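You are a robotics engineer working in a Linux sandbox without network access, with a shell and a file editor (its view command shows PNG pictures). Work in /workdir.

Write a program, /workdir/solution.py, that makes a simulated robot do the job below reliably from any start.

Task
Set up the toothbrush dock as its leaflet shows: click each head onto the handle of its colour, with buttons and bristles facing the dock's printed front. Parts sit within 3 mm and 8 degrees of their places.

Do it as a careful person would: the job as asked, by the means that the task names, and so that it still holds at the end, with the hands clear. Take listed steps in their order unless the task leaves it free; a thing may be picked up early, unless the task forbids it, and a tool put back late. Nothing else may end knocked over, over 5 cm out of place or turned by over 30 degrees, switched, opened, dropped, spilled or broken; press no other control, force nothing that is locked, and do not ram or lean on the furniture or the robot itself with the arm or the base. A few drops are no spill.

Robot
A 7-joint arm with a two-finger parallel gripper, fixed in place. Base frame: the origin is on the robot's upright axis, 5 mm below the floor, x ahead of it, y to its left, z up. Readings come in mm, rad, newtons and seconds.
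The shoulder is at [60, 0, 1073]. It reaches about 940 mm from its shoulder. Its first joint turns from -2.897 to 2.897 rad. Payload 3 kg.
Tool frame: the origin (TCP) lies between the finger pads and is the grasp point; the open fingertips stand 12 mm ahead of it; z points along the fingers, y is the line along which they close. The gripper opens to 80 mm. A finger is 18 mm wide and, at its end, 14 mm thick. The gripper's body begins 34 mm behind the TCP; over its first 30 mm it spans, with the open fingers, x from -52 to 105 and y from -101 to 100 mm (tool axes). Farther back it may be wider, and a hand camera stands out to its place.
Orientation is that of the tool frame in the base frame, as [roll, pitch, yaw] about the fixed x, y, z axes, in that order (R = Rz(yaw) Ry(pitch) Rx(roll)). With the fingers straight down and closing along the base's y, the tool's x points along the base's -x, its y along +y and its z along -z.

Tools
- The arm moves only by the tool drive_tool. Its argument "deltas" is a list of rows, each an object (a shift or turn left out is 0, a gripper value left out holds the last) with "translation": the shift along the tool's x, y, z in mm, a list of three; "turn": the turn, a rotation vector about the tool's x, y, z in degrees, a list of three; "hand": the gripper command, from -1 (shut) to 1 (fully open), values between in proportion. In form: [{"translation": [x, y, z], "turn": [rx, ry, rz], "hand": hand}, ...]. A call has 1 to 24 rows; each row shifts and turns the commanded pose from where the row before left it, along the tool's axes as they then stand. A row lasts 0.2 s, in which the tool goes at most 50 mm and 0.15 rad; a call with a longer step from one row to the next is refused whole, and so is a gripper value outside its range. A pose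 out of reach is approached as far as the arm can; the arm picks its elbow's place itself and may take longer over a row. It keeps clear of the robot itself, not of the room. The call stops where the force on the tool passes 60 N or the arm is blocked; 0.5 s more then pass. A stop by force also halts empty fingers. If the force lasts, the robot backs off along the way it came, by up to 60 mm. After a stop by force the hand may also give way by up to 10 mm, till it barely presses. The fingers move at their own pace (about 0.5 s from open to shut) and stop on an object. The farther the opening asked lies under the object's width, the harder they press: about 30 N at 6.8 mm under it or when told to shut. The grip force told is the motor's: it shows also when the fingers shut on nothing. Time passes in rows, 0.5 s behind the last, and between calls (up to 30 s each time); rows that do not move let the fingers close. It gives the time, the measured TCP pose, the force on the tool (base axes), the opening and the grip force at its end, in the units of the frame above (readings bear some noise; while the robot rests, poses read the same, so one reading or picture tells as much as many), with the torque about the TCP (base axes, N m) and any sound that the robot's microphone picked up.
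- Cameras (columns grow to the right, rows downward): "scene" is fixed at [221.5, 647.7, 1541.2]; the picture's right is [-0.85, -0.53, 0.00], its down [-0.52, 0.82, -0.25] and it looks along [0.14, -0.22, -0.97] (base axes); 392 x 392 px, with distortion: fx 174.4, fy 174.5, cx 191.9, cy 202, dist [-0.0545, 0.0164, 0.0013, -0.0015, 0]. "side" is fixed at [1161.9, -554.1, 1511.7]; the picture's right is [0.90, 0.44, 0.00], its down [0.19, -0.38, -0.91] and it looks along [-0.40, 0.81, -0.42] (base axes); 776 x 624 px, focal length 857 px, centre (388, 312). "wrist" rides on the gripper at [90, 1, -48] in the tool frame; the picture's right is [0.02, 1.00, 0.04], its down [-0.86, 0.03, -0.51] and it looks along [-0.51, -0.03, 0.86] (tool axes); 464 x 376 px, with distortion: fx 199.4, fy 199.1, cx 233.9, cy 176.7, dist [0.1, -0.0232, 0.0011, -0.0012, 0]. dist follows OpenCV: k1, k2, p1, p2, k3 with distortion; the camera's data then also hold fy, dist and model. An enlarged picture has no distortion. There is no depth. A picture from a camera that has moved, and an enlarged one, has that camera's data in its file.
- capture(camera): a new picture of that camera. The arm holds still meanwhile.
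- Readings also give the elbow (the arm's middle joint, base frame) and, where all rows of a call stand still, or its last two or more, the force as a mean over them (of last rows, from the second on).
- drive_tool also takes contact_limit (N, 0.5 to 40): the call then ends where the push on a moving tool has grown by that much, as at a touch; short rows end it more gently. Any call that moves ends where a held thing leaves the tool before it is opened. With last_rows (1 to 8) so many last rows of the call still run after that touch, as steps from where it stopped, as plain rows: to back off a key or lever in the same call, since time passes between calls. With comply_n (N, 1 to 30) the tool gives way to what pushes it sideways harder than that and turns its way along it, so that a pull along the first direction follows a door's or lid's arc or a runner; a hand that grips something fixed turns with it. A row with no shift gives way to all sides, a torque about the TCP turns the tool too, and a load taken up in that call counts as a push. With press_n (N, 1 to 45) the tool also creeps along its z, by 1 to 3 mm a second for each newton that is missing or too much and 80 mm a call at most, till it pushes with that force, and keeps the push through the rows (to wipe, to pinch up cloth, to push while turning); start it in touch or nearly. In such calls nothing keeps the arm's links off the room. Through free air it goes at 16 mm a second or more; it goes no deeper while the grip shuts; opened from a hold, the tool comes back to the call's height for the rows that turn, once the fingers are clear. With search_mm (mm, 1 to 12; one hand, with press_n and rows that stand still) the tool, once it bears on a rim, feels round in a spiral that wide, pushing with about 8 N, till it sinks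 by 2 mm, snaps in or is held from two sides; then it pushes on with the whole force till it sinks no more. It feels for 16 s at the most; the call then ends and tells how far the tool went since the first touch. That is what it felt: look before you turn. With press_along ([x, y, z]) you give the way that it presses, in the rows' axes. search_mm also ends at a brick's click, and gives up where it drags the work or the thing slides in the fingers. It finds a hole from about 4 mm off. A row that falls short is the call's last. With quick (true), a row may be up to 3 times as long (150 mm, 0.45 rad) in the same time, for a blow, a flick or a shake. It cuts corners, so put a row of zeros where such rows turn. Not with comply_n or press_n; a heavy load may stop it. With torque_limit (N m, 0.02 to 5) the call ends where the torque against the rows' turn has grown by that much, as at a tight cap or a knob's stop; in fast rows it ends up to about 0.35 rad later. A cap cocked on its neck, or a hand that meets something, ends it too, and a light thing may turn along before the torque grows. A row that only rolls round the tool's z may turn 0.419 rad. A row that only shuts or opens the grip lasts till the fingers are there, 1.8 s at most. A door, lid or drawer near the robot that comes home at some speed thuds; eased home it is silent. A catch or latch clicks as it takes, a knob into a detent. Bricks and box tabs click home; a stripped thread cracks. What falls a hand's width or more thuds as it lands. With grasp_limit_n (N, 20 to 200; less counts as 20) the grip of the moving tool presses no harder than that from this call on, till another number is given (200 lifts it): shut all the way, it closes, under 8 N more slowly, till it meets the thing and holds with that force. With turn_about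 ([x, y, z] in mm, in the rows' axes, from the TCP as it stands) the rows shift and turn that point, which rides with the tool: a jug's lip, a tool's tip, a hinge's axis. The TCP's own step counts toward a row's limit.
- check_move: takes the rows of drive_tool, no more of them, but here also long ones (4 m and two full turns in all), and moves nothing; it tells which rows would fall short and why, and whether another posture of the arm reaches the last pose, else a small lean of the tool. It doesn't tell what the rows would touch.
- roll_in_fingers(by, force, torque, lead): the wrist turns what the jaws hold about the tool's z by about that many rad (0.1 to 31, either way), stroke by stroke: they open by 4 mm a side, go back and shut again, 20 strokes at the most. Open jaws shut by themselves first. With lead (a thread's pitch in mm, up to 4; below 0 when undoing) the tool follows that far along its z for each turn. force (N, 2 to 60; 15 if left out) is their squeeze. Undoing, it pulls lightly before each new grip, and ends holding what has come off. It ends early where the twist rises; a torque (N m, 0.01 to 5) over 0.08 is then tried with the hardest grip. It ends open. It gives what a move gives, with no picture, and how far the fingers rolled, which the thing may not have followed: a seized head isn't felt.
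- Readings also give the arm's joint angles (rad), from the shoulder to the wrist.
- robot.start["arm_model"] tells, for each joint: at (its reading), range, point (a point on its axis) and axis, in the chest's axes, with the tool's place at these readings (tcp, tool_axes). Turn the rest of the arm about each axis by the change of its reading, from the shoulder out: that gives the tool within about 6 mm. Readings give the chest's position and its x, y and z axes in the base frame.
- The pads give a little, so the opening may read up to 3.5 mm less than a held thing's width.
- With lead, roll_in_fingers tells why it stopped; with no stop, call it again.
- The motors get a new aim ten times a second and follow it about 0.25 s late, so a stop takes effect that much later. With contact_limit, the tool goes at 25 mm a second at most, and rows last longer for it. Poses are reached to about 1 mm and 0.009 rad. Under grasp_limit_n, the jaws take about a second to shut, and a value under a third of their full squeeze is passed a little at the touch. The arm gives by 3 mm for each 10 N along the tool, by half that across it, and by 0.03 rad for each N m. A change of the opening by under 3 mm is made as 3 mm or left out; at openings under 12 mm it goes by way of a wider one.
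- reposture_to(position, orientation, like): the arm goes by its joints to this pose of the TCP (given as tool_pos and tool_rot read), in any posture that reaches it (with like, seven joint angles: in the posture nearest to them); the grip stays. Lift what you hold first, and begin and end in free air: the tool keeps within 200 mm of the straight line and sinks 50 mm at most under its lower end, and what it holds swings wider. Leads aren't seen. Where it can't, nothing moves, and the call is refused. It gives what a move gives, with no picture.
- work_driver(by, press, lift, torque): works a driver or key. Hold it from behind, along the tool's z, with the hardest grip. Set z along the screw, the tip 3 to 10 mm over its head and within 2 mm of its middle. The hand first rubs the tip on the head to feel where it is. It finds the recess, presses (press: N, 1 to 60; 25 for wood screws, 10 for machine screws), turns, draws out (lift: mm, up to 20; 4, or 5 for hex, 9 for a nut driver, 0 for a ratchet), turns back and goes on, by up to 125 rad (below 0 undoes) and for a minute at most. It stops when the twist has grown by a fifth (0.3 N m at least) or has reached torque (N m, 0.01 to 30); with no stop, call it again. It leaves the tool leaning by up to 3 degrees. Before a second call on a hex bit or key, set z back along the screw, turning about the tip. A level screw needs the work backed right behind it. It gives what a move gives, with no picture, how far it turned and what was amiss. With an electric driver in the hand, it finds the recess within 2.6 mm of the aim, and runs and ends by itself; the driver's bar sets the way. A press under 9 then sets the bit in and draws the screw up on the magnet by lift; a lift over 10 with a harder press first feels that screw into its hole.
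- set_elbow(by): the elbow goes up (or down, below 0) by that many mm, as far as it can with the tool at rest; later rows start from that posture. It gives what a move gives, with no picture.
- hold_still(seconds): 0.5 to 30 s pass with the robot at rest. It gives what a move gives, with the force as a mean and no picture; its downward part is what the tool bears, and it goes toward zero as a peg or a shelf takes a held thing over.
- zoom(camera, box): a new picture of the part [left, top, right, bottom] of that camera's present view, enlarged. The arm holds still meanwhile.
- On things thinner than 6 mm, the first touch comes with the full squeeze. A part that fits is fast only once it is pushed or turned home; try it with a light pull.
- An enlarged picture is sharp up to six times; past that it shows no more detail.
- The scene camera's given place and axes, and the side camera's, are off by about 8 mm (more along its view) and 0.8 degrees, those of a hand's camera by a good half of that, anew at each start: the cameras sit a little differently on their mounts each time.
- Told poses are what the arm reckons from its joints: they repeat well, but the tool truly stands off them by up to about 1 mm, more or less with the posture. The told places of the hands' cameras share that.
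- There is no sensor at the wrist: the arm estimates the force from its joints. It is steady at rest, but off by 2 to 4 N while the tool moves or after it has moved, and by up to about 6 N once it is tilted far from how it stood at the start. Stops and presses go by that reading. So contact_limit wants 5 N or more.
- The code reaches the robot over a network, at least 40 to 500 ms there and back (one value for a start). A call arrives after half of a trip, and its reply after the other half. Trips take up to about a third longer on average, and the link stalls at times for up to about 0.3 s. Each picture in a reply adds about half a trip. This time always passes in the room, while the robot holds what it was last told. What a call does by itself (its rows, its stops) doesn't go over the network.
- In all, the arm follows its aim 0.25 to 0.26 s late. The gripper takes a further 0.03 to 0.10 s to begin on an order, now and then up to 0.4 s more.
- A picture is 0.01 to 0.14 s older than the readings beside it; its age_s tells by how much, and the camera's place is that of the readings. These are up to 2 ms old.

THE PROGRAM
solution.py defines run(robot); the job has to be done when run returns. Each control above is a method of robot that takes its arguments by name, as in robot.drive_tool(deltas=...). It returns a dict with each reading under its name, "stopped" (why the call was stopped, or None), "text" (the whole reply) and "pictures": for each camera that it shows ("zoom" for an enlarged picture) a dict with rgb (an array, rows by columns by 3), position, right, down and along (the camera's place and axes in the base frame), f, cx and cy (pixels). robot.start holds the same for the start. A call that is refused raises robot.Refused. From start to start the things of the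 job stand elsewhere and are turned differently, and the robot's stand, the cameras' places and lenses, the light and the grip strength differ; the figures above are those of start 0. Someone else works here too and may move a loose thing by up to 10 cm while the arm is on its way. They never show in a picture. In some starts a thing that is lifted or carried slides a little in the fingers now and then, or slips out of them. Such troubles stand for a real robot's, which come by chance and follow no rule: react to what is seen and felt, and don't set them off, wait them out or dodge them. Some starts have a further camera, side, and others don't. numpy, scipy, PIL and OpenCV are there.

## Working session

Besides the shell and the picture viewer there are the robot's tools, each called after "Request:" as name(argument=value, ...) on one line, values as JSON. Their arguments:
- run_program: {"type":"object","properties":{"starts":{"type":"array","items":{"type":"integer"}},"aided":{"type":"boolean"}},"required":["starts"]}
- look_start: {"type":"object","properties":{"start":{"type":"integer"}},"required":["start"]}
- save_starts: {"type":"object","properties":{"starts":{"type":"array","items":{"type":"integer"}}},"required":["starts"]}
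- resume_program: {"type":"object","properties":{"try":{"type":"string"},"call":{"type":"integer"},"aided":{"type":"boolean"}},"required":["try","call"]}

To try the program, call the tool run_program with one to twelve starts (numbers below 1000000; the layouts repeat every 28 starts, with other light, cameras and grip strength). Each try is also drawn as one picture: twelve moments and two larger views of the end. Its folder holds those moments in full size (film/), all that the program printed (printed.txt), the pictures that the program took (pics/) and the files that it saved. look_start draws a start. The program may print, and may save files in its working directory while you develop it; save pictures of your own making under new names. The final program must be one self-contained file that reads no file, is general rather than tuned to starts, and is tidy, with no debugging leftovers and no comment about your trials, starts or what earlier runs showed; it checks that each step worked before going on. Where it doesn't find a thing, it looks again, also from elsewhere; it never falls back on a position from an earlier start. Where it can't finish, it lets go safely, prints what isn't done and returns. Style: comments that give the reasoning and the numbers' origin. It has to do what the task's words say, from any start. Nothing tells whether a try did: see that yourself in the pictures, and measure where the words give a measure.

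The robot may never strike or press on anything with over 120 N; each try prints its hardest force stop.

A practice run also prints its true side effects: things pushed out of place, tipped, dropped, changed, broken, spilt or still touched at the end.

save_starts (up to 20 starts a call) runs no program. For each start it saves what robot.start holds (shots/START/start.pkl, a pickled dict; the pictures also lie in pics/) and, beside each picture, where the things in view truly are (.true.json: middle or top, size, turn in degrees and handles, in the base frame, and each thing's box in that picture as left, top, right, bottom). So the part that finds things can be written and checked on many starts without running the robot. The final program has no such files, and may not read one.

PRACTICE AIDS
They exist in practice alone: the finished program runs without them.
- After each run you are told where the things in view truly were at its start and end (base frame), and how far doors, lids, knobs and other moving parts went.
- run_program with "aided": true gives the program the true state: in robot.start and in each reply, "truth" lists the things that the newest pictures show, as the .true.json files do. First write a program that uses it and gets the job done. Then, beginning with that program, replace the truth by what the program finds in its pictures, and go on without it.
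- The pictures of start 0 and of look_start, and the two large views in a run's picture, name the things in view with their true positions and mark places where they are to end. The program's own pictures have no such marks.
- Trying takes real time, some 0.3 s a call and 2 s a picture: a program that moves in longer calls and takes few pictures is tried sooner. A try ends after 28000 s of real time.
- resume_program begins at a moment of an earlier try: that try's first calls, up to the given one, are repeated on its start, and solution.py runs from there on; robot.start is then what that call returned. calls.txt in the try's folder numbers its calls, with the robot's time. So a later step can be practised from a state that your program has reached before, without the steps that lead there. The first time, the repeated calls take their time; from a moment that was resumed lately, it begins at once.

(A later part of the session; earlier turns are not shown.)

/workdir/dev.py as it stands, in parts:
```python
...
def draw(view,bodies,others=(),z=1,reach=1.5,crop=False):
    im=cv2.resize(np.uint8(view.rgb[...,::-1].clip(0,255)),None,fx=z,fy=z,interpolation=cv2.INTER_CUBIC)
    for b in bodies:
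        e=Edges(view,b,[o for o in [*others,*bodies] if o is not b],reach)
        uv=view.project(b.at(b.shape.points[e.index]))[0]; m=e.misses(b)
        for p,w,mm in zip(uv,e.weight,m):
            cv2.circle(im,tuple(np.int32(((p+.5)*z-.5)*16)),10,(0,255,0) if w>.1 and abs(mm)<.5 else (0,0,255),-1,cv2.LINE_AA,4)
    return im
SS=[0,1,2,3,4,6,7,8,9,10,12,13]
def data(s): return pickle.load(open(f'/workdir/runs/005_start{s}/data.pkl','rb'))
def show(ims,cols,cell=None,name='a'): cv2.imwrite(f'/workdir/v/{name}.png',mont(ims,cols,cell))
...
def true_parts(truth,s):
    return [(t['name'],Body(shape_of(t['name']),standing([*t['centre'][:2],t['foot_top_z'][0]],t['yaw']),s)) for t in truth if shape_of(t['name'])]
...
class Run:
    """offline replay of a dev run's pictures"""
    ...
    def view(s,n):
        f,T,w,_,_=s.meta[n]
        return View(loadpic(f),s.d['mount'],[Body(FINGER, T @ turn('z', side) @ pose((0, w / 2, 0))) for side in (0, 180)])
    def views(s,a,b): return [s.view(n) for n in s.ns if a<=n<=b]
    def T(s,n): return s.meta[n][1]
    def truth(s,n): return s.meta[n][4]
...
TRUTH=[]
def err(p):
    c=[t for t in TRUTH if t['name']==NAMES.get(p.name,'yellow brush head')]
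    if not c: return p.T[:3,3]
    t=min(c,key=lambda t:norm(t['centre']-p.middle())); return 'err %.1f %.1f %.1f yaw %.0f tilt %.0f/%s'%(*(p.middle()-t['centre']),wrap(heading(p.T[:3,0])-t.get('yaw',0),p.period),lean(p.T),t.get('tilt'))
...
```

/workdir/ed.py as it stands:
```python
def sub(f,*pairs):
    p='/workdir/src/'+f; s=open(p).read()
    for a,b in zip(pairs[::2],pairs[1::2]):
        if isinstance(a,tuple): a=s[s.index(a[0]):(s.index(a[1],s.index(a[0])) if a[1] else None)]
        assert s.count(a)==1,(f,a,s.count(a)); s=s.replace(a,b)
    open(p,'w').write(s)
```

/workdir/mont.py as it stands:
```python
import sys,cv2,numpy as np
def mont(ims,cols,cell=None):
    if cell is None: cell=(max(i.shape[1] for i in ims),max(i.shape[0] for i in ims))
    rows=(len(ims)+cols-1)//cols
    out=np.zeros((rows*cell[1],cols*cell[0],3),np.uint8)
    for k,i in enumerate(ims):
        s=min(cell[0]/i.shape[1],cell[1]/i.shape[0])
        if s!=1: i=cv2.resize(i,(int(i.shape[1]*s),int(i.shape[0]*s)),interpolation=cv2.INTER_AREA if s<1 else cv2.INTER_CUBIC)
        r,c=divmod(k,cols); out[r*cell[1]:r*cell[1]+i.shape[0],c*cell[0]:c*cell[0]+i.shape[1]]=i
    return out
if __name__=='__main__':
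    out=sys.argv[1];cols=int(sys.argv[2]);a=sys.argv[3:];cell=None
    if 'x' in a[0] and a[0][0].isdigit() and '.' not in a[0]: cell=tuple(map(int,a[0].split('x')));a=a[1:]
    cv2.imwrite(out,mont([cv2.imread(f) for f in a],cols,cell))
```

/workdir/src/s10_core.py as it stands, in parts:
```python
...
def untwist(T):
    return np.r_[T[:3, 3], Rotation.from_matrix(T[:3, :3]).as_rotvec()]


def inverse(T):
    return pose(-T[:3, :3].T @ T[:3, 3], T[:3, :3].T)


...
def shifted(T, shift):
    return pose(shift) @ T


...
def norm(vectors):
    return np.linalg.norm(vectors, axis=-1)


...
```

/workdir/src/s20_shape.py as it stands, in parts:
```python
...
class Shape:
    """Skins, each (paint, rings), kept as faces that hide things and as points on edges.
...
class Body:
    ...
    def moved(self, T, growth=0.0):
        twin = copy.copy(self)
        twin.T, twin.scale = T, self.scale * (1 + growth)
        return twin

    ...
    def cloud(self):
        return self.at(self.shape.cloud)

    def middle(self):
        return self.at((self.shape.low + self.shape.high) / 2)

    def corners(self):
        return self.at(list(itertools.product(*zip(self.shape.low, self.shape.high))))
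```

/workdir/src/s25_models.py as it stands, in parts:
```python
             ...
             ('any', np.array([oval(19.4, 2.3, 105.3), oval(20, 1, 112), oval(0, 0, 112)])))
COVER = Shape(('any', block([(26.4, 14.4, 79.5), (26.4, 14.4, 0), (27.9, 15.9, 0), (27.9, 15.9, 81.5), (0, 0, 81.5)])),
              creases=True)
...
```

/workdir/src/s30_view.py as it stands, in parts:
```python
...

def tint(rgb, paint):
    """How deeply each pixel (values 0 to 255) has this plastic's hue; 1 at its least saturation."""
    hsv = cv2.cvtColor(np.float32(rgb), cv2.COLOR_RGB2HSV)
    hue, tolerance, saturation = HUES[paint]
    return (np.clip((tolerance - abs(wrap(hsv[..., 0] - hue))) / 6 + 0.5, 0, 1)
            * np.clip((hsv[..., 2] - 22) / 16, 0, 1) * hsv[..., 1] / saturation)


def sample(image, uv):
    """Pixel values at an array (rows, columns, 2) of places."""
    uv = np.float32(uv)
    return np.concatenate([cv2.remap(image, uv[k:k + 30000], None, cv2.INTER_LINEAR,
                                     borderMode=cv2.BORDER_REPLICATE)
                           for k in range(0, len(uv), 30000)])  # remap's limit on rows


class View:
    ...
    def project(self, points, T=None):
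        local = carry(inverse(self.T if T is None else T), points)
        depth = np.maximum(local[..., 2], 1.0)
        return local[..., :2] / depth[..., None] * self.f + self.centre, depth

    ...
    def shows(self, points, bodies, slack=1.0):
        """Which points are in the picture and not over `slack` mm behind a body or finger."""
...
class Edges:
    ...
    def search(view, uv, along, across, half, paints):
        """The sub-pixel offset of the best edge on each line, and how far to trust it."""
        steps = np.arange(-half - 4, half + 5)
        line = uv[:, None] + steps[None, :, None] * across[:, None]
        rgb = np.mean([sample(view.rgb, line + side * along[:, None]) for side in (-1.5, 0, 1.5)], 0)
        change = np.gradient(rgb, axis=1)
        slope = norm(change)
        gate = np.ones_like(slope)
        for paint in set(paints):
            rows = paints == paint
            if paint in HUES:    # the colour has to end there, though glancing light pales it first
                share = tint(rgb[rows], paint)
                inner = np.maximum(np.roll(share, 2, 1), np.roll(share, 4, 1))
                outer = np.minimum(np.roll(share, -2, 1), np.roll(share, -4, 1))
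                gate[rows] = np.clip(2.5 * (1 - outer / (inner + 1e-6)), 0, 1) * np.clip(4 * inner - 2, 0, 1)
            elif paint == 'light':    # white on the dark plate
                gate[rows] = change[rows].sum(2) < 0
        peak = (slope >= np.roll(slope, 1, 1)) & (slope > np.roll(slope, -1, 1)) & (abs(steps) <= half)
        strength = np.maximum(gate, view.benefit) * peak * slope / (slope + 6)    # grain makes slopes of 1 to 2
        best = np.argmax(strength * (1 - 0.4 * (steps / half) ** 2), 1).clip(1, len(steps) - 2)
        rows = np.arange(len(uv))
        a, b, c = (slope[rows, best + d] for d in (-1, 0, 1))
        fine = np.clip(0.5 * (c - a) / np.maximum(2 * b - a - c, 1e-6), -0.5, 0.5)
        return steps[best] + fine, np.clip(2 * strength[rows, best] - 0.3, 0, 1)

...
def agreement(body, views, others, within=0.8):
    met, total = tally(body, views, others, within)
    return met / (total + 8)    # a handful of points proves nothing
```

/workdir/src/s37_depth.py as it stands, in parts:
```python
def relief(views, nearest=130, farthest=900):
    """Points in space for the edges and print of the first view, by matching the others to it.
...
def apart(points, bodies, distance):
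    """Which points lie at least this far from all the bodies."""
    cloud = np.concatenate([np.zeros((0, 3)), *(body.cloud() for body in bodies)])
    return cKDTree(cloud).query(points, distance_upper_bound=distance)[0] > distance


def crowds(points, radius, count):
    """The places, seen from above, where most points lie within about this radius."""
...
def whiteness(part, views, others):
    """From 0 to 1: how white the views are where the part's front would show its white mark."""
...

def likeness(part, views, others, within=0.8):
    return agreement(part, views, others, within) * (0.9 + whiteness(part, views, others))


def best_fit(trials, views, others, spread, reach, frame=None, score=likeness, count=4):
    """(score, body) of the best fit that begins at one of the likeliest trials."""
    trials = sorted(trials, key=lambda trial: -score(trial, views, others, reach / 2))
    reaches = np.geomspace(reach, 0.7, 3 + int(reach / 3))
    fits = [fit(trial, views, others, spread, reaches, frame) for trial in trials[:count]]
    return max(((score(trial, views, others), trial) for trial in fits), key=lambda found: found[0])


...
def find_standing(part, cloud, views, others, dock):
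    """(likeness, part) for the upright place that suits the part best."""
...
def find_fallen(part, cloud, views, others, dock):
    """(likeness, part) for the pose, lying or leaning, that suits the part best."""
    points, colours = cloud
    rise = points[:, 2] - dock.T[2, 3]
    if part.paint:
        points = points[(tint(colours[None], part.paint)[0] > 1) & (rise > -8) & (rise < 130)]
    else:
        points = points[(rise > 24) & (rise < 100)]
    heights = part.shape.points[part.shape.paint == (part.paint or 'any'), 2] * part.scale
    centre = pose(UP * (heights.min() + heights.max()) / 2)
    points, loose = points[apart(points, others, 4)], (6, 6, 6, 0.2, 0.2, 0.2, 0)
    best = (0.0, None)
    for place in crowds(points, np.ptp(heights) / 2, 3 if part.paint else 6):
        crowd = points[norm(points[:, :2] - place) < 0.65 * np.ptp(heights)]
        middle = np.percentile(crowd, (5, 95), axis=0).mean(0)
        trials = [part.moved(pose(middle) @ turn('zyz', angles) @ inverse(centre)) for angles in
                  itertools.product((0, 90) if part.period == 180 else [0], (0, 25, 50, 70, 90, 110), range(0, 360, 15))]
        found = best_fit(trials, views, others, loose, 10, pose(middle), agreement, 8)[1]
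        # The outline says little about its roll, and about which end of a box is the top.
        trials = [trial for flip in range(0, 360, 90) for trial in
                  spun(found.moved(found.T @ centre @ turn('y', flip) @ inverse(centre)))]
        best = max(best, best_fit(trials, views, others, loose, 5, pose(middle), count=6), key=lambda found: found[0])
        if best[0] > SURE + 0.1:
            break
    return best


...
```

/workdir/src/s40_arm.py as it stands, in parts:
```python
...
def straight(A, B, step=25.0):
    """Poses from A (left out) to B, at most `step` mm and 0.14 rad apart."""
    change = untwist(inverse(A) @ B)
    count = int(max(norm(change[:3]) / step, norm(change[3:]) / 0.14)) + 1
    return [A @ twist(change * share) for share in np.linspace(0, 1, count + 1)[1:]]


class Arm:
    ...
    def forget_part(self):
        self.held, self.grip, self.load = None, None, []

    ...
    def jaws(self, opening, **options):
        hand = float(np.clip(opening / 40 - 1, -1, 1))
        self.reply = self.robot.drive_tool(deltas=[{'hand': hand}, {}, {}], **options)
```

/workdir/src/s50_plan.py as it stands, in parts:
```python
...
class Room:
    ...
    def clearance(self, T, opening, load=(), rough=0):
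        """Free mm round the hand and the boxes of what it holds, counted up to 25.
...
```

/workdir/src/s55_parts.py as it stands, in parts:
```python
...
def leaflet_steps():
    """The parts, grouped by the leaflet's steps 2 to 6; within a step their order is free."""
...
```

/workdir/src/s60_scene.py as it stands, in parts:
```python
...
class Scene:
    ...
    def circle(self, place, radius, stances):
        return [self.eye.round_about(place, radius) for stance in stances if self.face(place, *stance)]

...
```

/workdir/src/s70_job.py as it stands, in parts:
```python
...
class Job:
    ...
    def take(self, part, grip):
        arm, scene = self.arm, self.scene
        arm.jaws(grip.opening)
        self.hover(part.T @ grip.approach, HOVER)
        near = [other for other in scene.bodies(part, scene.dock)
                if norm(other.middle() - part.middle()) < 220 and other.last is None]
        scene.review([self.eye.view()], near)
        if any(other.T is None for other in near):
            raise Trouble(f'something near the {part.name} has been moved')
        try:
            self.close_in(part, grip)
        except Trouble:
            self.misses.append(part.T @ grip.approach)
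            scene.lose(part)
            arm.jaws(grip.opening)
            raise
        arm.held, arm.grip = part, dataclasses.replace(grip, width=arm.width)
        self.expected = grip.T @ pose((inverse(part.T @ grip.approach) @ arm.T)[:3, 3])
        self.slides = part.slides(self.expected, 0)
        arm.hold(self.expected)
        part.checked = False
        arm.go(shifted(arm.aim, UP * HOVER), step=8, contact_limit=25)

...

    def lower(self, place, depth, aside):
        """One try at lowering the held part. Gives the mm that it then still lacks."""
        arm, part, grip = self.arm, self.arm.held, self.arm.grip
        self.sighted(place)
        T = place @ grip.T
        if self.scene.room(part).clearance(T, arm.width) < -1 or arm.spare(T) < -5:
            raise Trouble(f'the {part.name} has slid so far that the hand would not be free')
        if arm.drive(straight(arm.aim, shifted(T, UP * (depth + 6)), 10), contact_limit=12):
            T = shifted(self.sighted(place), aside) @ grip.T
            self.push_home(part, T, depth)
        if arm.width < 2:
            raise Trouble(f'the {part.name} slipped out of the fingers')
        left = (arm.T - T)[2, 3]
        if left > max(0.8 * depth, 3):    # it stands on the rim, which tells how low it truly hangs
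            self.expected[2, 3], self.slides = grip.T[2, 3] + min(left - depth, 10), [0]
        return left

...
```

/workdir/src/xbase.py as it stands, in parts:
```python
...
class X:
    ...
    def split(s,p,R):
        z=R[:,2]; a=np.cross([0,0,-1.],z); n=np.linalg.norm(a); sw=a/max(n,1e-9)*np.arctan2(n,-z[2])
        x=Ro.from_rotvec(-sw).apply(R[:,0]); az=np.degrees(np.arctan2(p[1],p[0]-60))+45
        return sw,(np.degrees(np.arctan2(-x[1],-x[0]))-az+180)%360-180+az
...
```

Request:
resume_program(try="019_start34", call=449, aided=true)

```text
start 34: the program ran to its end; ended at 881 s after 8 calls; force stops 0; side effects: the hand isn't clear of dock head pink; picture: runs/023_start34/film.png
truly, at the start (base frame, mm): toothbrush dock middle [500.0, 417.0, 847.0], turned -38.0 degrees; teal toothbrush handle middle [215.0, 687.0, 898.0], turned 15.0 degrees; pink toothbrush handle middle [167.0, 723.0, 898.0], turned -104.0 degrees; yellow brush head middle [123.0, 649.0, 861.0], turned 152.0 degrees; yellow brush head middle [144.0, 595.0, 861.0], turned -94.0 degrees; clear brush cover middle [263.0, 650.0, 868.0], turned 140.0 degrees; floss box middle [228.0, 552.0, 850.0], turned -111.0 degrees; toothpaste tube middle [278.0, 520.0, 882.0], turned 19.0 degrees; rinse cup middle [311.0, 585.0, 863.0], turned 171.0 degrees; teal brush head middle [213.0, 585.0, 861.0], turned -134.0 degrees; pink brush head middle [151.0, 624.0, 861.0], turned 16.0 degrees
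truly, at the end (base frame, mm): toothbrush dock middle [500.0, 417.0, 847.0], turned -38.0 degrees; teal toothbrush handle middle [472.0, 451.0, 913.0], turned -38.0 degrees; pink toothbrush handle middle [514.0, 418.0, 913.0], turned -39.0 degrees; yellow brush head middle [580.0, 382.0, 884.0], turned -41.0 degrees; yellow brush head middle [562.0, 396.0, 884.0], turned -38.0 degrees; clear brush cover middle [571.0, 390.0, 883.0], turned 142.0 degrees; floss box middle [527.0, 356.0, 865.0], turned 141.0 degrees; toothpaste tube middle [583.0, 325.0, 898.0], turned 141.0 degrees; rinse cup middle [417.0, 484.0, 879.0], turned 157.0 degrees; teal brush head middle [472.0, 451.0, 993.0], turned -39.0 degrees; pink brush head middle [514.0, 418.0, 993.0], turned -38.0 degrees; printer power key middle [626.0, 615.0, 869.0], slid to -0.0 (shut 0.0, open 2.0); tumbler middle [480.0, 679.0, 874.0], turned -61.0 degrees; teaspoon middle [557.0, 642.0, 832.0], turned 50.0 degrees; label printer middle [702.0, 604.0, 847.0], turned -56.0 degrees; tape cover middle [727.0, 643.0, 869.0], turned to -0.0 degrees (shut 0.0, open 115.0)
truly, parts that move: printer power key slides from 0 (shut) to 2 (open) mm: -0 at the start, -0 to -0 on the way, -0 at the end; tape cover turns from 0 (shut) to 115 (open) degrees: -0 at the start, -0 to -0 on the way, -0 at the end
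down [ 512.9  417.3 1018.5] 19.6 [-0.9 -1.1  1.7] [([514.0, 418.0, 913.0], 0, -39.0), ([514.0, 418.0, 993.0], 1, -38.0)] []
down [ 513.   417.1 1016.6] 19.6 [-1.  -1.4  1.8] [([514.0, 418.0, 913.0], 0, -39.0), ([514.0, 418.0, 993.0], 1, -38.0)] []
down [ 512.7  417.2 1014.4] 19.6 [-0.7 -1.4  1.6] [([514.0, 418.0, 913.0], 0, -39.0), ([514.0, 418.0, 993.0], 1, -38.0)] []
up [ 511.9  416.5 1026.5] 19.6 [-1.4 -1.6 -1.1] [([514.0, 418.0, 913.0], 0, -39.0), ([514.0, 418.0, 993.0], 1, -38.0)] []
```

```bash
cd /workdir && python3 - <<'E'
exec(open('ed.py').read())
sub('s70_job.py',
"""        arm.jaws(grip.opening)
        arm.forget_part()
        part.T = place
        arm.go(shifted(arm.aim, UP * HOVER), step=10, contact_limit=15)
""","""        self.release(place)
""",
"    def lower(self, place, depth, aside):",
'''    def release(self, place):
        """Lets go and rises. Bristles can catch on a pad, which would then lift the part again;
        where there is room, a short wipe downward and a wide opening free them."""
        arm, room, opening = self.arm, self.scene.room(), self.arm.grip.opening
        arm.jaws(opening)
        arm.held.T = place
        arm.forget_part()
        low, high = shifted(arm.aim, -2.5 * UP), shifted(arm.aim, HOVER * UP)
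        if room.clearance(low, opening) > 1:
            arm.go(low, step=2)
        for wider in (opening + 16, opening + 8):
            if wider < 45 and all(room.clearance(T, wider) > 4 for T in [low, *straight(low, high, 15)]):
                arm.jaws(wider)
                break
        arm.go(high, step=10, contact_limit=15)

    def lower(self, place, depth, aside):''')
E
awk '$1>=186' runs/019_start68/log.txt | grep -v "push\|review\|found cover\|dock anew" | cut -c1-125 | awk 'NR<12||NR>24' | head -44
```

```text
190  see [-0.3 0.4 1.2 0.0 0.0 -0.7] 0.82 err -1.3 0.3 -1.9 yaw -0 tilt 0/0
193  see [-0.2 0.5 0.0 0.0 0.0 0.8] 0.89 err -1.8 -0.1 -1.9 yaw 1 tilt 0/0
196  shut 32.30 30.54 23.50
198 !! stopped in row 7: the held thing left the tool; the commanded pose is now the measured one ['heard: thud']
198 TROUBLE a move ended early (stopped in row 7: the held thing left the tool; the commanded pose is now the measured one)
201 MOVED pink brush head 50.02 [431.0 562.0 851.0] [388.0 549.0 829.0] -45.00 83 tcp [646.6 273.0 1064.5]
203 plan cover 1 2.39 [0.0 10.0 0.3 -0.4 71.1] [76.0 24.0 20.0] 0.02
205 TROUBLE the cover slipped out of the fingers
221 fallen? cover 0.81 err 413.4 -233.0 17.3 yaw 20 tilt 49/90
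232 fallen! cover 5 0.48 err 388.1 -195.2 15.4 yaw 14 tilt 27/90
244 fallen? cover 0.70 err -0.4 95.8 32.1 yaw 25 tilt 2/90
389 fallen! cover 3 0.47 err 161.7 387.5 31.9 yaw 4 tilt 53/90
411 fallen? cover 0.68 err 395.4 -212.8 24.2 yaw -78 tilt 86/90
422 fallen! cover 5 0.47 err 414.3 -239.8 19.7 yaw -74 tilt 48/90
436 plan cover 1 inf None None None
436 TROUBLE there is no free way to move the cover
441 plan cover 1 inf None None None
441 TROUBLE there is no free way to move the cover
446 plan cover 1 inf None None None
446 TROUBLE there is no free way to move the cover
451 plan cover 1 inf None None None
451 TROUBLE there is no free way to move the cover
452 end 1370.16 459.69 161
```

```bash
cd /workdir && grep -E "^(43[0-6]|42[3-9]) " runs/019_start68/log.txt | cut -c1-125; grep " plan cover" runs/019_start68/log.txt | head -1; cat > /tmp/a.py <<'E'
exec(open('/workdir/dev.py').read())
r=Run('019_start68')
for n,q,p,rot,el,w in r.d['q']:
    if 194<=n<=206: print(n,r.dock.own(p),w)
print([n for n in r.ns if 230<n<275])
show([np.uint8(r.view(n).rgb[...,::-1]) for n in (193,236,244,248,250,252) if n in r.ns],3,(380,308))
E
python3 /tmp/a.py
```

```text
434 found cover 3 0.61 err 689.0 -200.9 21.3 yaw -55 tilt 0/90
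436 found cover 2 0.62 err 423.5 27.5 22.8 yaw -38 tilt 0/90
436 plan cover 1 inf None None None
436 TROUBLE there is no free way to move the cover
185 plan cover 1 4.56 [0.0 10.0 0.0 0.0 71.1] [76.0 24.0 20.0] 0.02
194 [-354.19  136.73   82.16] 37.1
195 [-354.32  137.85   81.43] 37.1
196 [-354.33  137.71   81.01] 32.3
197 [-355.01  136.88  127.76] 32.3
198 [-336.91  131.95  195.75] 20.4
199 [-337.63  131.63  289.24] 0.0
200 [-24.66 -34.06 260.68] 0.0
202 [ 20.25 -35.97 261.63] 0.0
204 [ 69.33  16.67 261.54] 0.0
205 [ 76.2   23.9  196.27] 0.0
206 [ 76.16  23.75 291.11] 0.0
[232, 236, 238, 240, 242, 244, 246, 248, 250, 252, 256, 258, 260, 262, 264, 266, 268, 270, 272]
```

View /workdir/v/a.png

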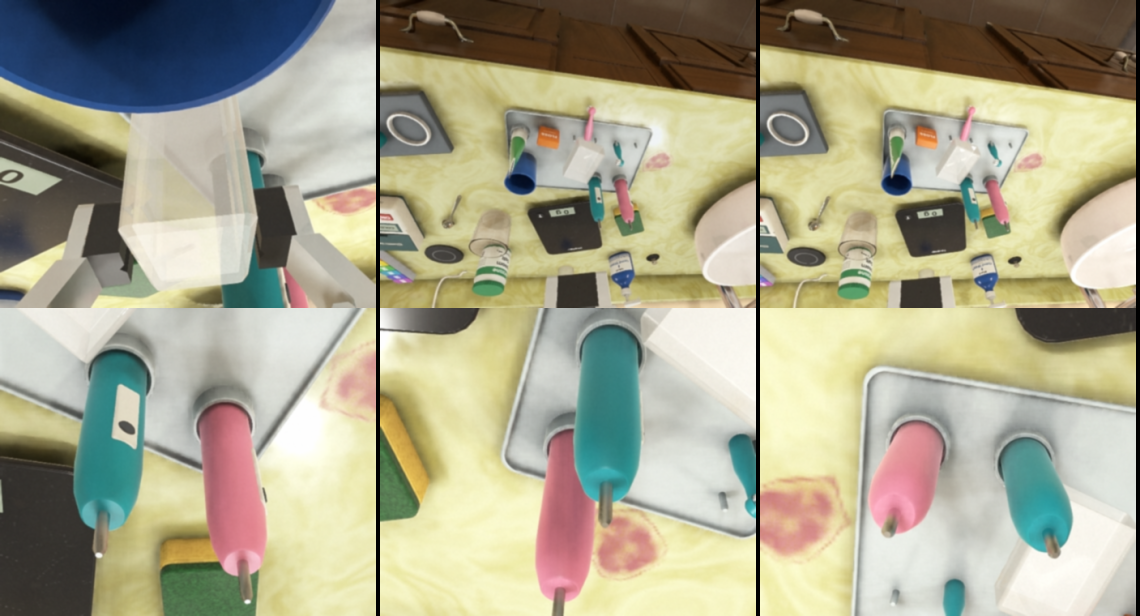

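```bash
cd /workdir && for d in runs/00[89]* runs/01[0-57-9]*; do [ -f $d/log.txt ] && awk -v d=${d#runs/} '/ plan /{p=$3" "$4" "$5} / shut /{n++; s=$1} /!!.*left the tool/{print d, "carry",n,p,"calls after shut",$1-s, ($0~/thud/)?"thud":""}' $d/log.txt; done; ls -d runs/00[89]* runs/01[0-57-9]* | wc -l; cat runs/00[89]*/log.txt runs/01[0-57-9]*/log.txt | grep -c " shut "
```

```text
012_start0 carry 2 right yellow head calls after shut 2 
012_start1 carry 3 cover 24 4.70 calls after shut 1 
017_start34 carry 2 left yellow head calls after shut 2 thud
019_start68 carry 5 cover 1 4.56 calls after shut 2 thud
40
323cat: 'runs/00[89]*/log.txt': No such file or directory
```

```bash
cd /workdir && grep "cover" runs/019_start69/log.txt | head -14 | cut -c1-100; cat > /tmp/a.py <<'E'
exec(open('/workdir/dev.py').read())
ims=[]
for rn,a,b in (('019_start68',236,244),('019_start69',0,0)):
    r=Run(rn)
    if not a:
        b=[int(l.split()[0]) for l in open(r.dir+'/log.txt') if 'found cover' in l][0]; a=b-8
    V=r.views(a,b); P,C=relief(V); h=P[:,2]-r.dock.T[2,3]; v=V[0]
    im=cv2.resize(np.uint8(v.rgb[...,::-1]),None,fx=3,fy=3,interpolation=cv2.INTER_CUBIC); im0=im.copy()
    uv=v.project(P)[0]; col=cv2.applyColorMap(np.uint8(h.clip(0,120)/120*255)[:,None],cv2.COLORMAP_TURBO)[:,0]
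    for p,c,z in zip(uv,col,h):
        if z>14: cv2.circle(im,tuple(np.int32(p*3+1)),1,tuple(map(int,c)),-1)
    t=[t for t in r.truth(a) if 'clear' in t['name']][0]; c=np.int32(v.project(np.array(t['centre']))[0]*3)
    ims+=[i[c[1]-170:c[1]+170,c[0]-260:c[0]+260] for i in (im0,im)]
show(ims,2,(520,340))
E
python3 /tmp/a.py
```

```text
50 found cover 3 0.51 err -13.2 7.8 -1.2 yaw 86 tilt 0/0
59 found cover 5 0.38 err -12.6 9.7 -1.2 yaw 86 tilt 0/0
59 fallen? cover 0.47 err 46.4 -64.0 10.5 yaw 88 tilt 32/0
70 fallen! cover 5 0.35 err 11.2 -94.4 7.7 yaw 27 tilt 48/0
82 found cover 3 0.79 err -0.5 -1.4 -0.4 yaw 0 tilt 0/0
91 found cover 5 0.56 err 0.5 -0.6 -1.1 yaw 1 tilt 0/0
91 fallen? cover 0.55 err 68.6 -200.3 -18.5 yaw 35 tilt 84/0
103 fallen! cover 5 0.36 err 66.4 -204.3 -14.7 yaw -88 tilt 48/0
115 found cover 3 0.48 err -46.7 113.6 -0.8 yaw -77 tilt 0/0
115 fallen? cover 0.53 err -59.7 125.6 7.8 yaw 5 tilt 65/0
126 fallen! cover 5 0.38 err -63.7 123.6 13.9 yaw -55 tilt 72/0
138 found cover 3 0.90 err 0.5 0.0 -1.3 yaw 3 tilt 0/0
148 found cover 5 0.71 err 0.0 0.5 -1.4 yaw -2 tilt 0/0
224 plan cover 1 8.00 [90.0 0.0 0.0 0.0 78.9] [76.0 24.0 20.0] 0.01
```

View /workdir/v/a.png

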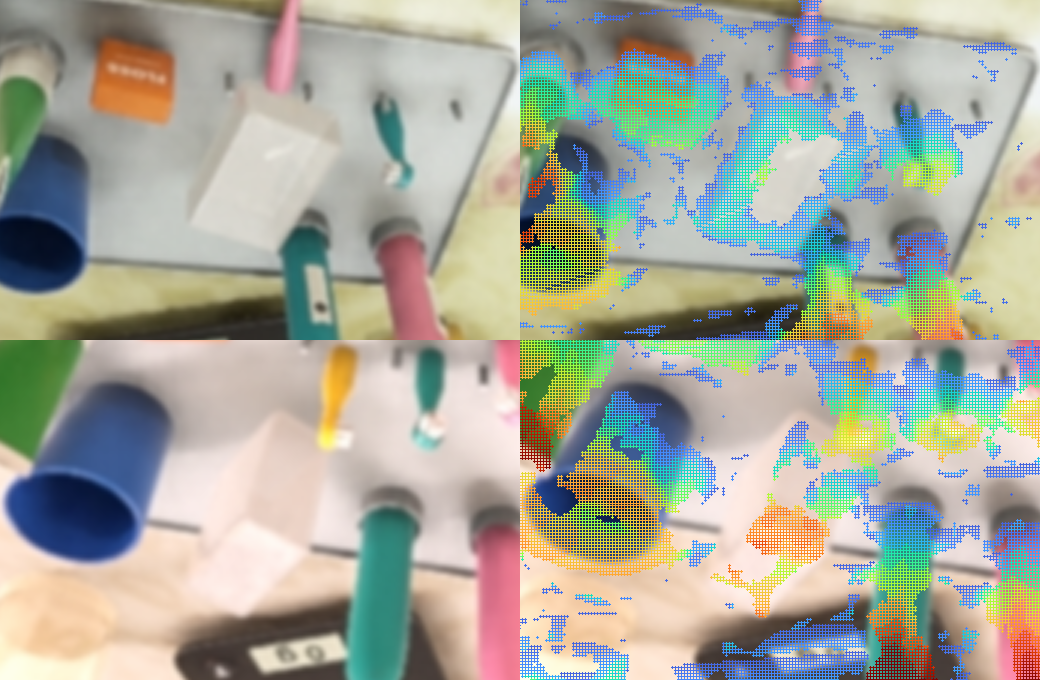

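```bash
cd /workdir && mkdir -p bench && cat > /tmp/mk.py <<'E'
exec(open('/workdir/dev.py').read())
def sets(r):
    out=[]; k=0; ns=r.ns
    while k+5<=len(ns):
        g=ns[k:k+5]; d=[untwist(inverse(r.T(g[0]))@r.T(n)) for n in g]
        if all(norm(x[3:])<.03 for x in d) and abs(d[1][0]-50)<4 and abs(d[4][1]+60)<4: out.append(g); k+=5
        else: k+=1
    return out
for d in sorted(sum((glob.glob('/workdir/runs/'+a+'*') for a in sys.argv[1:]),[])):
    rn=os.path.basename(d)
    try: r=Run(rn)
    except Exception as e: continue
    L=[int(l.split()[0]) for l in open(d+'/log.txt') if 'found cover 3' in l]
    for g in [g for g in sets(r) if g[-1] in L][:7]:
        f=f'/workdir/bench/{rn}_{g[-1]:03d}.pkl'
        if os.path.exists(f): continue
        P,C=relief([r.view(n) for n in g]); k=r.ns.index(g[-1])
        pickle.dump(dict(run=rn,g=g,close=r.ns[k+1:k+5],P=np.float32(P),C=np.float32(C)),open(f,'wb'))
E
time python3 /tmp/mk.py 014 015 017 019; ls bench | wc -l
cat > /tmp/b1.py <<'E'
exec(open('/workdir/dev.py').read())
seen=set()
for f in sorted(glob.glob('/workdir/bench/*.pkl')):
    b=pickle.load(open(f,'rb'))
    if b['run'] in seen: continue
    seen.add(b['run']); r=Run(b['run']); TP=true_parts(r.truth(b['g'][0]),r.dock.scale); c=[x for n,x in TP if 'clear' in n][0]; O=[x for n,x in TP if x is not c]; S=[];Vv=[];G=[]
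    for n in b['g'][:1]+b['close']:
        v=r.view(n); pts=c.at((c.shape.cloud[::7]-[0,0,41])*.85+[0,0,41]); uv=v.project(pts[v.shows(pts,O)])[0]
        if not len(uv): continue
        hsv=sample(cv2.cvtColor(v.rgb,cv2.COLOR_RGB2HSV),uv[None])[0]; S+=list(hsv[:,1]); Vv+=list(hsv[:,2]/v.white)
        g=np.sqrt(sum(x**2 for x in np.gradient(v.rgb,axis=(0,1))).sum(2)); G+=list(sample(g,uv[None])[0])
    print(b['run'][4:],np.percentile(S,[50,90]),np.percentile(Vv,[10,50]),np.percentile(G,[25,50,75,90]).round(1))
E
python3 /tmp/b1.py
```

```text
32
start10 [0.12 0.17] [0.62 0.73] [1.6 2.3 3.7 7.1]
start11 [0.05 0.1 ] [0.84 0.9 ] [1.4 2.  3.8 9.2]
start12 [0.1  0.14] [0.77 0.87] [1.8 2.9 4.7 8.8]
start13 [0.12 0.17] [0.81 0.88] [1.2 1.7 3.3 6.6]
start3 [0.12 0.15] [0.81 0.87] [1.2 1.8 2.8 7.3]
start5 [0.08 0.09] [0.74 0.82] [1.  1.6 3.2 7.8]
start7 [0.08 0.1 ] [0.81 0.91] [1.2 1.7 2.9 5.8]
start8 [0.07 0.1 ] [0.7  0.84] [0.9 1.5 3.1 8.9]
start9 [0.2  0.24] [0.74 0.8 ] [1.2 1.8 3.5 7. ]
start0 [0.07 0.11] [0.77 0.84] [1.6 2.3 4.  7.3]
start10 [0.12 0.17] [0.62 0.73] [1.7 2.4 3.8 7.3]
start13 [0.13 0.17] [0.8  0.87] [1.2 1.8 3.2 6.4]
start3 [0.12 0.15] [0.81 0.86] [1.3 1.7 2.9 7.9]
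start9 [0.2  0.24] [0.74 0.8 ] [1.2 1.8 3.6 6.9]
start34 [0.08 0.15] [0.65 0.74] [1.2 1.8 3.2 8.3]
start35 [0.09 0.13] [0.74 0.88] [ 1.9  2.7  4.6 10.6]
start40 [0.11 0.13] [0.73 0.83] [1.3 2.  3.8 8.9]
start9 [0.2  0.24] [0.74 0.8 ] [1.2 1.8 3.5 6.7]
start34 [0.08 0.15] [0.65 0.74] [1.2 1.9 3.2 8.5]
start67 [0.11 0.16] [0.75 0.84] [1.6 2.3 3.7 8.1]
start68 [0.09 0.13] [0.8  0.87] [1.1 1.7 4.  8. ]
start69 [0.13 0.16] [0.87 0.95] [0.7 1.4 3.2 6.4]
start84 [0.12 0.15] [0.74 0.82] [1.2 1.7 3.2 7.1]
real	0m21.676s
user	0m31.597s
sys	0m3.717s
```

```bash
cd /workdir && cp -r src /tmp/src_bak1 && python3 - <<'E'
exec(open('ed.py').read())
sub('s30_view.py',
("        rgb = np.mean([sample(view.rgb, line + side","        for paint in set(paints):"),
'''        stretch, grain = (4.5, GRAIN) if 'clear' in paints else (1.5, 6)    # faint edges, but long and straight
        lines = [sample(view.rgb, line + side * along[:, None]) for side in np.arange(-stretch, stretch + 1, 1.5)]
        rgb = np.mean(lines, 0)
        change = np.gradient(rgb, axis=1)
        slope = norm(change)
        gate = np.ones_like(slope)
''',
"                gate[rows] = change[rows].sum(2) < 0\n",
'''                gate[rows] = change[rows].sum(2) < 0
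            elif paint == 'clear':    # the edge has to run the contour's way, within about 25 degrees
                gate = np.clip(3 - 5 * norm(sum(lines[:3]) - sum(lines[-3:])) / 18 / (slope + 1e-6), 0, 1)
''',
"slope / (slope + 6)    #","slope / (slope + grain)    #",
"\n\ndef tint(","GRAIN = 3.5\n\n\ndef tint(")
sub('s25_models.py',"COVER = Shape(('any',","COVER = Shape(('clear',")
sub('s37_depth.py',"(part.paint or 'any')","(part.paint or 'clear')",
("def likeness(","def best_fit"),
'''def haze(part, views, others):
    """The share of a clear part's surface that looks pale and even, as frosted plastic does."""
    points, values = part.cloud()[::9], [0]
    for view in views:
        uv = view.project(points[view.shows(points, others)])[0]
        if len(uv):
            rgb = sample(view.rgb, uv + np.array([(-1, 0), (1, 0), (0, -1), (0, 1)])[:, None])
            low, high = rgb[0].min(1), rgb[0].max(1)
            values.extend((low > 0.68 * high) & (high > 0.45 * view.white) & (norm(np.ptp(rgb, axis=0)) < 18))
    return np.mean(values)


def likeness(part, views, others, within=0.8):
    """Agreement, weighed by whether the surface inside the contour looks right."""
    if part.paint:
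        return agreement(part, views, others, within) * (0.9 + whiteness(part, views, others))
    return agreement(part, views, others, within) * min(haze(part, views, others) / 0.7, 1)


''')
E
cat > /tmp/b2.py <<'E'
exec(open('/workdir/dev.py').read())
GRAIN=float(sys.argv[1]); seen=set(); R=[]
for f in sorted(glob.glob('/workdir/bench/*.pkl')):
    b=pickle.load(open(f,'rb'))
    if b['run'][4:] in seen: continue
    seen.add(b['run'][4:]); r=Run(b['run']); TRUTH=r.truth(b['g'][0]); TP=true_parts(TRUTH,r.dock.scale); c=[x for n,x in TP if 'clear' in n][0]; O=[r.dock]+[x for n,x in TP if x is not c]
    p=leaflet_steps()[1][0]; p.scale=r.dock.scale; far=[r.view(n) for n in b['g'][::2]]; close=far[:1]+[r.view(n) for n in b['close']]; cl=(b['P'],b['C'])
    s1,f1=find_standing(p,cl,far,O,r.dock); s2,f2=find_standing(p.moved(f1.T),cl,close,O,r.dock)
    k=apart(b['P'],[c],35); s3,f3=find_standing(p,(b['P'][k],b['C'][k]),far,O,r.dock)
    print(b['run'][9:],'%.2f %.2f haze %.2f false %.2f'%(s1,s2,haze(f2,close,O),s3),'' if norm(f1.middle()-c.middle())<4 else 'FAR WRONG',err(f2)[:-9] if norm(f2.middle()-c.middle())>2.5 else '',end=' | ')
E
(python3 /tmp/b2.py 3.5 > /tmp/o1 & python3 /tmp/b2.py 2.5 > /tmp/o2; wait; cat /tmp/o1; echo; cat /tmp/o2)
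```

```text
10 0.79 0.77 haze 0.89 false 0.16   | 11 0.43 0.40 haze 0.67 false 0.43 FAR WRONG err 309.8 352.9 -1.1 yaw -72 | 12 0.77 0.75 haze 0.88 false 0.31   | 13 0.82 0.74 haze 0.92 false 0.47   | 3 0.82 0.70 haze 0.91 false 0.60   | 5 0.86 0.75 haze 0.90 false 0.44   | 7 0.91 0.77 haze 0.92 false 0.19   | 8 0.85 0.76 haze 0.86 false 0.47   | 9 0.28 0.26 haze 0.54 false 0.28 FAR WRONG err 200.4 88.3 -0.3 yaw 73 | 0 0.83 0.74 haze 0.92 false 0.50   | 34 0.49 0.56 haze 0.57 false 0.49 FAR WRONG err 295.5 381.3 0.5 yaw -7 | 35 0.56 0.58 haze 0.73 false 0.56 FAR WRONG err 333.3 298.1 1.5 yaw -7 | 40 0.83 0.79 haze 0.89 false 0.46   | 67 0.71 0.75 haze 0.90 false 0.52   | 68 0.77 0.78 haze 0.88 false 0.41  err -1.0 0.8 -3.1 yaw 1 | 69 0.55 0.51 haze 0.70 false 0.55 FAR WRONG err 326.6 312.1 -0.5 yaw 1 | 84 0.54 0.56 haze 0.72 false 0.54 FAR WRONG err 196.6 305.6 0.9 yaw -73 | 
10 0.78 0.74 haze 0.89 false 0.16   | 11 0.44 0.42 haze 0.67 false 0.44 FAR WRONG err 309.8 352.9 -1.1 yaw -72 | 12 0.77 0.75 haze 0.88 false 0.31   | 13 0.82 0.74 haze 0.92 false 0.48   | 3 0.83 0.71 haze 0.91 false 0.60   | 5 0.86 0.76 haze 0.89 false 0.44   | 7 0.91 0.77 haze 0.92 false 0.19   | 8 0.85 0.76 haze 0.86 false 0.47   | 9 0.29 0.28 haze 0.62 false 0.29 FAR WRONG err 200.8 108.8 -1.0 yaw 25 | 0 0.83 0.74 haze 0.92 false 0.50   | 34 0.49 0.54 haze 0.58 false 0.49 FAR WRONG err 287.5 371.8 0.2 yaw -4 | 35 0.56 0.61 haze 0.72 false 0.56 FAR WRONG err 335.2 299.6 0.0 yaw -7 | 40 0.83 0.79 haze 0.89 false 0.46   | 67 0.71 0.75 haze 0.88 false 0.52   | 68 0.77 0.78 haze 0.88 false 0.41  err -1.0 0.8 -3.1 yaw 1 | 69 0.56 0.54 haze 0.70 false 0.56 FAR WRONG err 326.7 312.1 -0.5 yaw 1 | 84 0.55 0.59 haze 0.71 false 0.55 FAR WRONG err 196.7 306.2 0.1 yaw -76 | 
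```

```bash
cd /workdir && sed -i "s/cl=(b\['P'\],b\['C'\])/k=norm((b['P']-r.dock.at((-390,30,0)))[:,:2])<270; b['P']=b['P'][k]; b['C']=b['C'][k]; cl=(b['P'],b['C'])/" /tmp/b2.py && (python3 /tmp/b2.py 3.5 > /tmp/o1 & python3 /tmp/b2.py 5 > /tmp/o2; wait; cat /tmp/o1 | sed 's/haze//g'; echo; cat /tmp/o2| sed 's/haze....[0-9]//g')
```

```text
10 0.79 0.77  0.89 false 0.36   | 11 0.71 0.75  0.91 false 0.37   | 12 0.77 0.75  0.88 false 0.24   | 13 0.82 0.74  0.92 false 0.29   | 3 0.82 0.70  0.91 false 0.40   | 5 0.86 0.75  0.90 false 0.41   | 7 0.91 0.77  0.92 false 0.42   | 8 0.85 0.76  0.86 false 0.40   | 9 0.74 0.75  0.90 false 0.29   | 0 0.83 0.74  0.92 false 0.39   | 34 0.59 0.64  0.88 false 0.37   | 35 0.72 0.73  0.84 false 0.45   | 40 0.83 0.79  0.89 false 0.33   | 67 0.71 0.75  0.90 false 0.37   | 68 0.77 0.78  0.88 false 0.24  err -1.0 0.8 -3.1 yaw 1 | 69 0.42 0.36  0.86 false 0.26 FAR WRONG err -13.9 9.9 -1.2 yaw 90 | 84 0.80 0.77  0.93 false 0.34   | 
10 0.79 0.75  false 0.35   | 11 0.70 0.74  false 0.34   | 12 0.75 0.73  false 0.24   | 13 0.82 0.75  false 0.28   | 3 0.81 0.69  false 0.38   | 5 0.86 0.75  false 0.40   | 7 0.90 0.76  false 0.40   | 8 0.84 0.75  false 0.40   | 9 0.74 0.73  false 0.29   | 0 0.83 0.73  false 0.39   | 34 0.57 0.61  false 0.37   | 35 0.72 0.73  false 0.44   | 40 0.82 0.77  false 0.34   | 67 0.71 0.73  false 0.36   | 68 0.76 0.77  false 0.24  err -1.0 0.7 -3.1 yaw 1 | 69 0.42 0.35  false 0.24 FAR WRONG err -14.0 9.9 -1.2 yaw 90 | 84 0.80 0.76  false 0.33   | 
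```

```bash
cd /workdir && cat > /tmp/a.py <<'E'
exec(open('/workdir/dev.py').read())
ims=[]
for rn in ('019_start34','019_start69'):
    b=pickle.load(open(sorted(glob.glob(f'/workdir/bench/{rn}*'))[0],'rb')); r=Run(rn); TRUTH=r.truth(b['g'][0]); TP=true_parts(TRUTH,r.dock.scale); c=[x for n,x in TP if 'clear' in n][0]; O=[r.dock]+[x for n,x in TP if x is not c]
    p=leaflet_steps()[1][0]; p.scale=r.dock.scale; p.T=c.T; far=[r.view(n) for n in b['g'][::2]]; close=far[:1]+[r.view(n) for n in b['close']]
    f=fit(p,close,O,(3,3,2,0,0,.1,0)); print(err(f),likeness(fit(p,far,O,(3,3,2,0,0,.1,0)),far,O),[round(agreement(f,[v],O),2) for v in close])
    P=b['P']; rise=(P[:,2]-r.dock.T[2,3])/81.5/p.scale; P=P[(rise>.85)&(rise<1.4)&(norm((P-r.dock.at((-390,30,0)))[:,:2])<270)]; print(np.array(crowds(P[apart(P,O,8)],28,6))-c.T[:2,3])
    for v in close[:4]:
        uv=v.project(f.corners())[0]; m=(uv.min(0)+uv.max(0))/2; z=260/np.ptp(uv,axis=0).max(); im=draw(v,[f],O,z=z); ims.append(cv2.getRectSubPix(im,(290,290),tuple(m*z)))
show(ims,4,(290,290))
E
python3 /tmp/a.py
```

```text
err 0.4 0.2 -0.1 yaw 1 tilt 0/0 0.5956257455521595 [np.float64(0.59), np.float64(0.65), np.float64(0.72), np.float64(0.56), np.float64(0.55)]
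[[ 190.55   42.75]
 [  56.13  -76.23]
 [ -11.31   -6.95]
 [ 220.41   71.6 ]
 [ -49.96   36.16]
 [-125.31   -5.58]]
err 0.7 -0.5 -0.6 yaw -0 tilt 0/0 0.6936700417502266 [np.float64(0.68), np.float64(0.55), np.float64(0.78), np.float64(0.62), np.float64(0.62)]
[[-23.53  -6.92]
 [ 30.77 -70.25]
 [-67.45 127.14]
 [ 25.74  11.57]
 [-20.86  69.19]
 [ 74.55 -79.66]]
```

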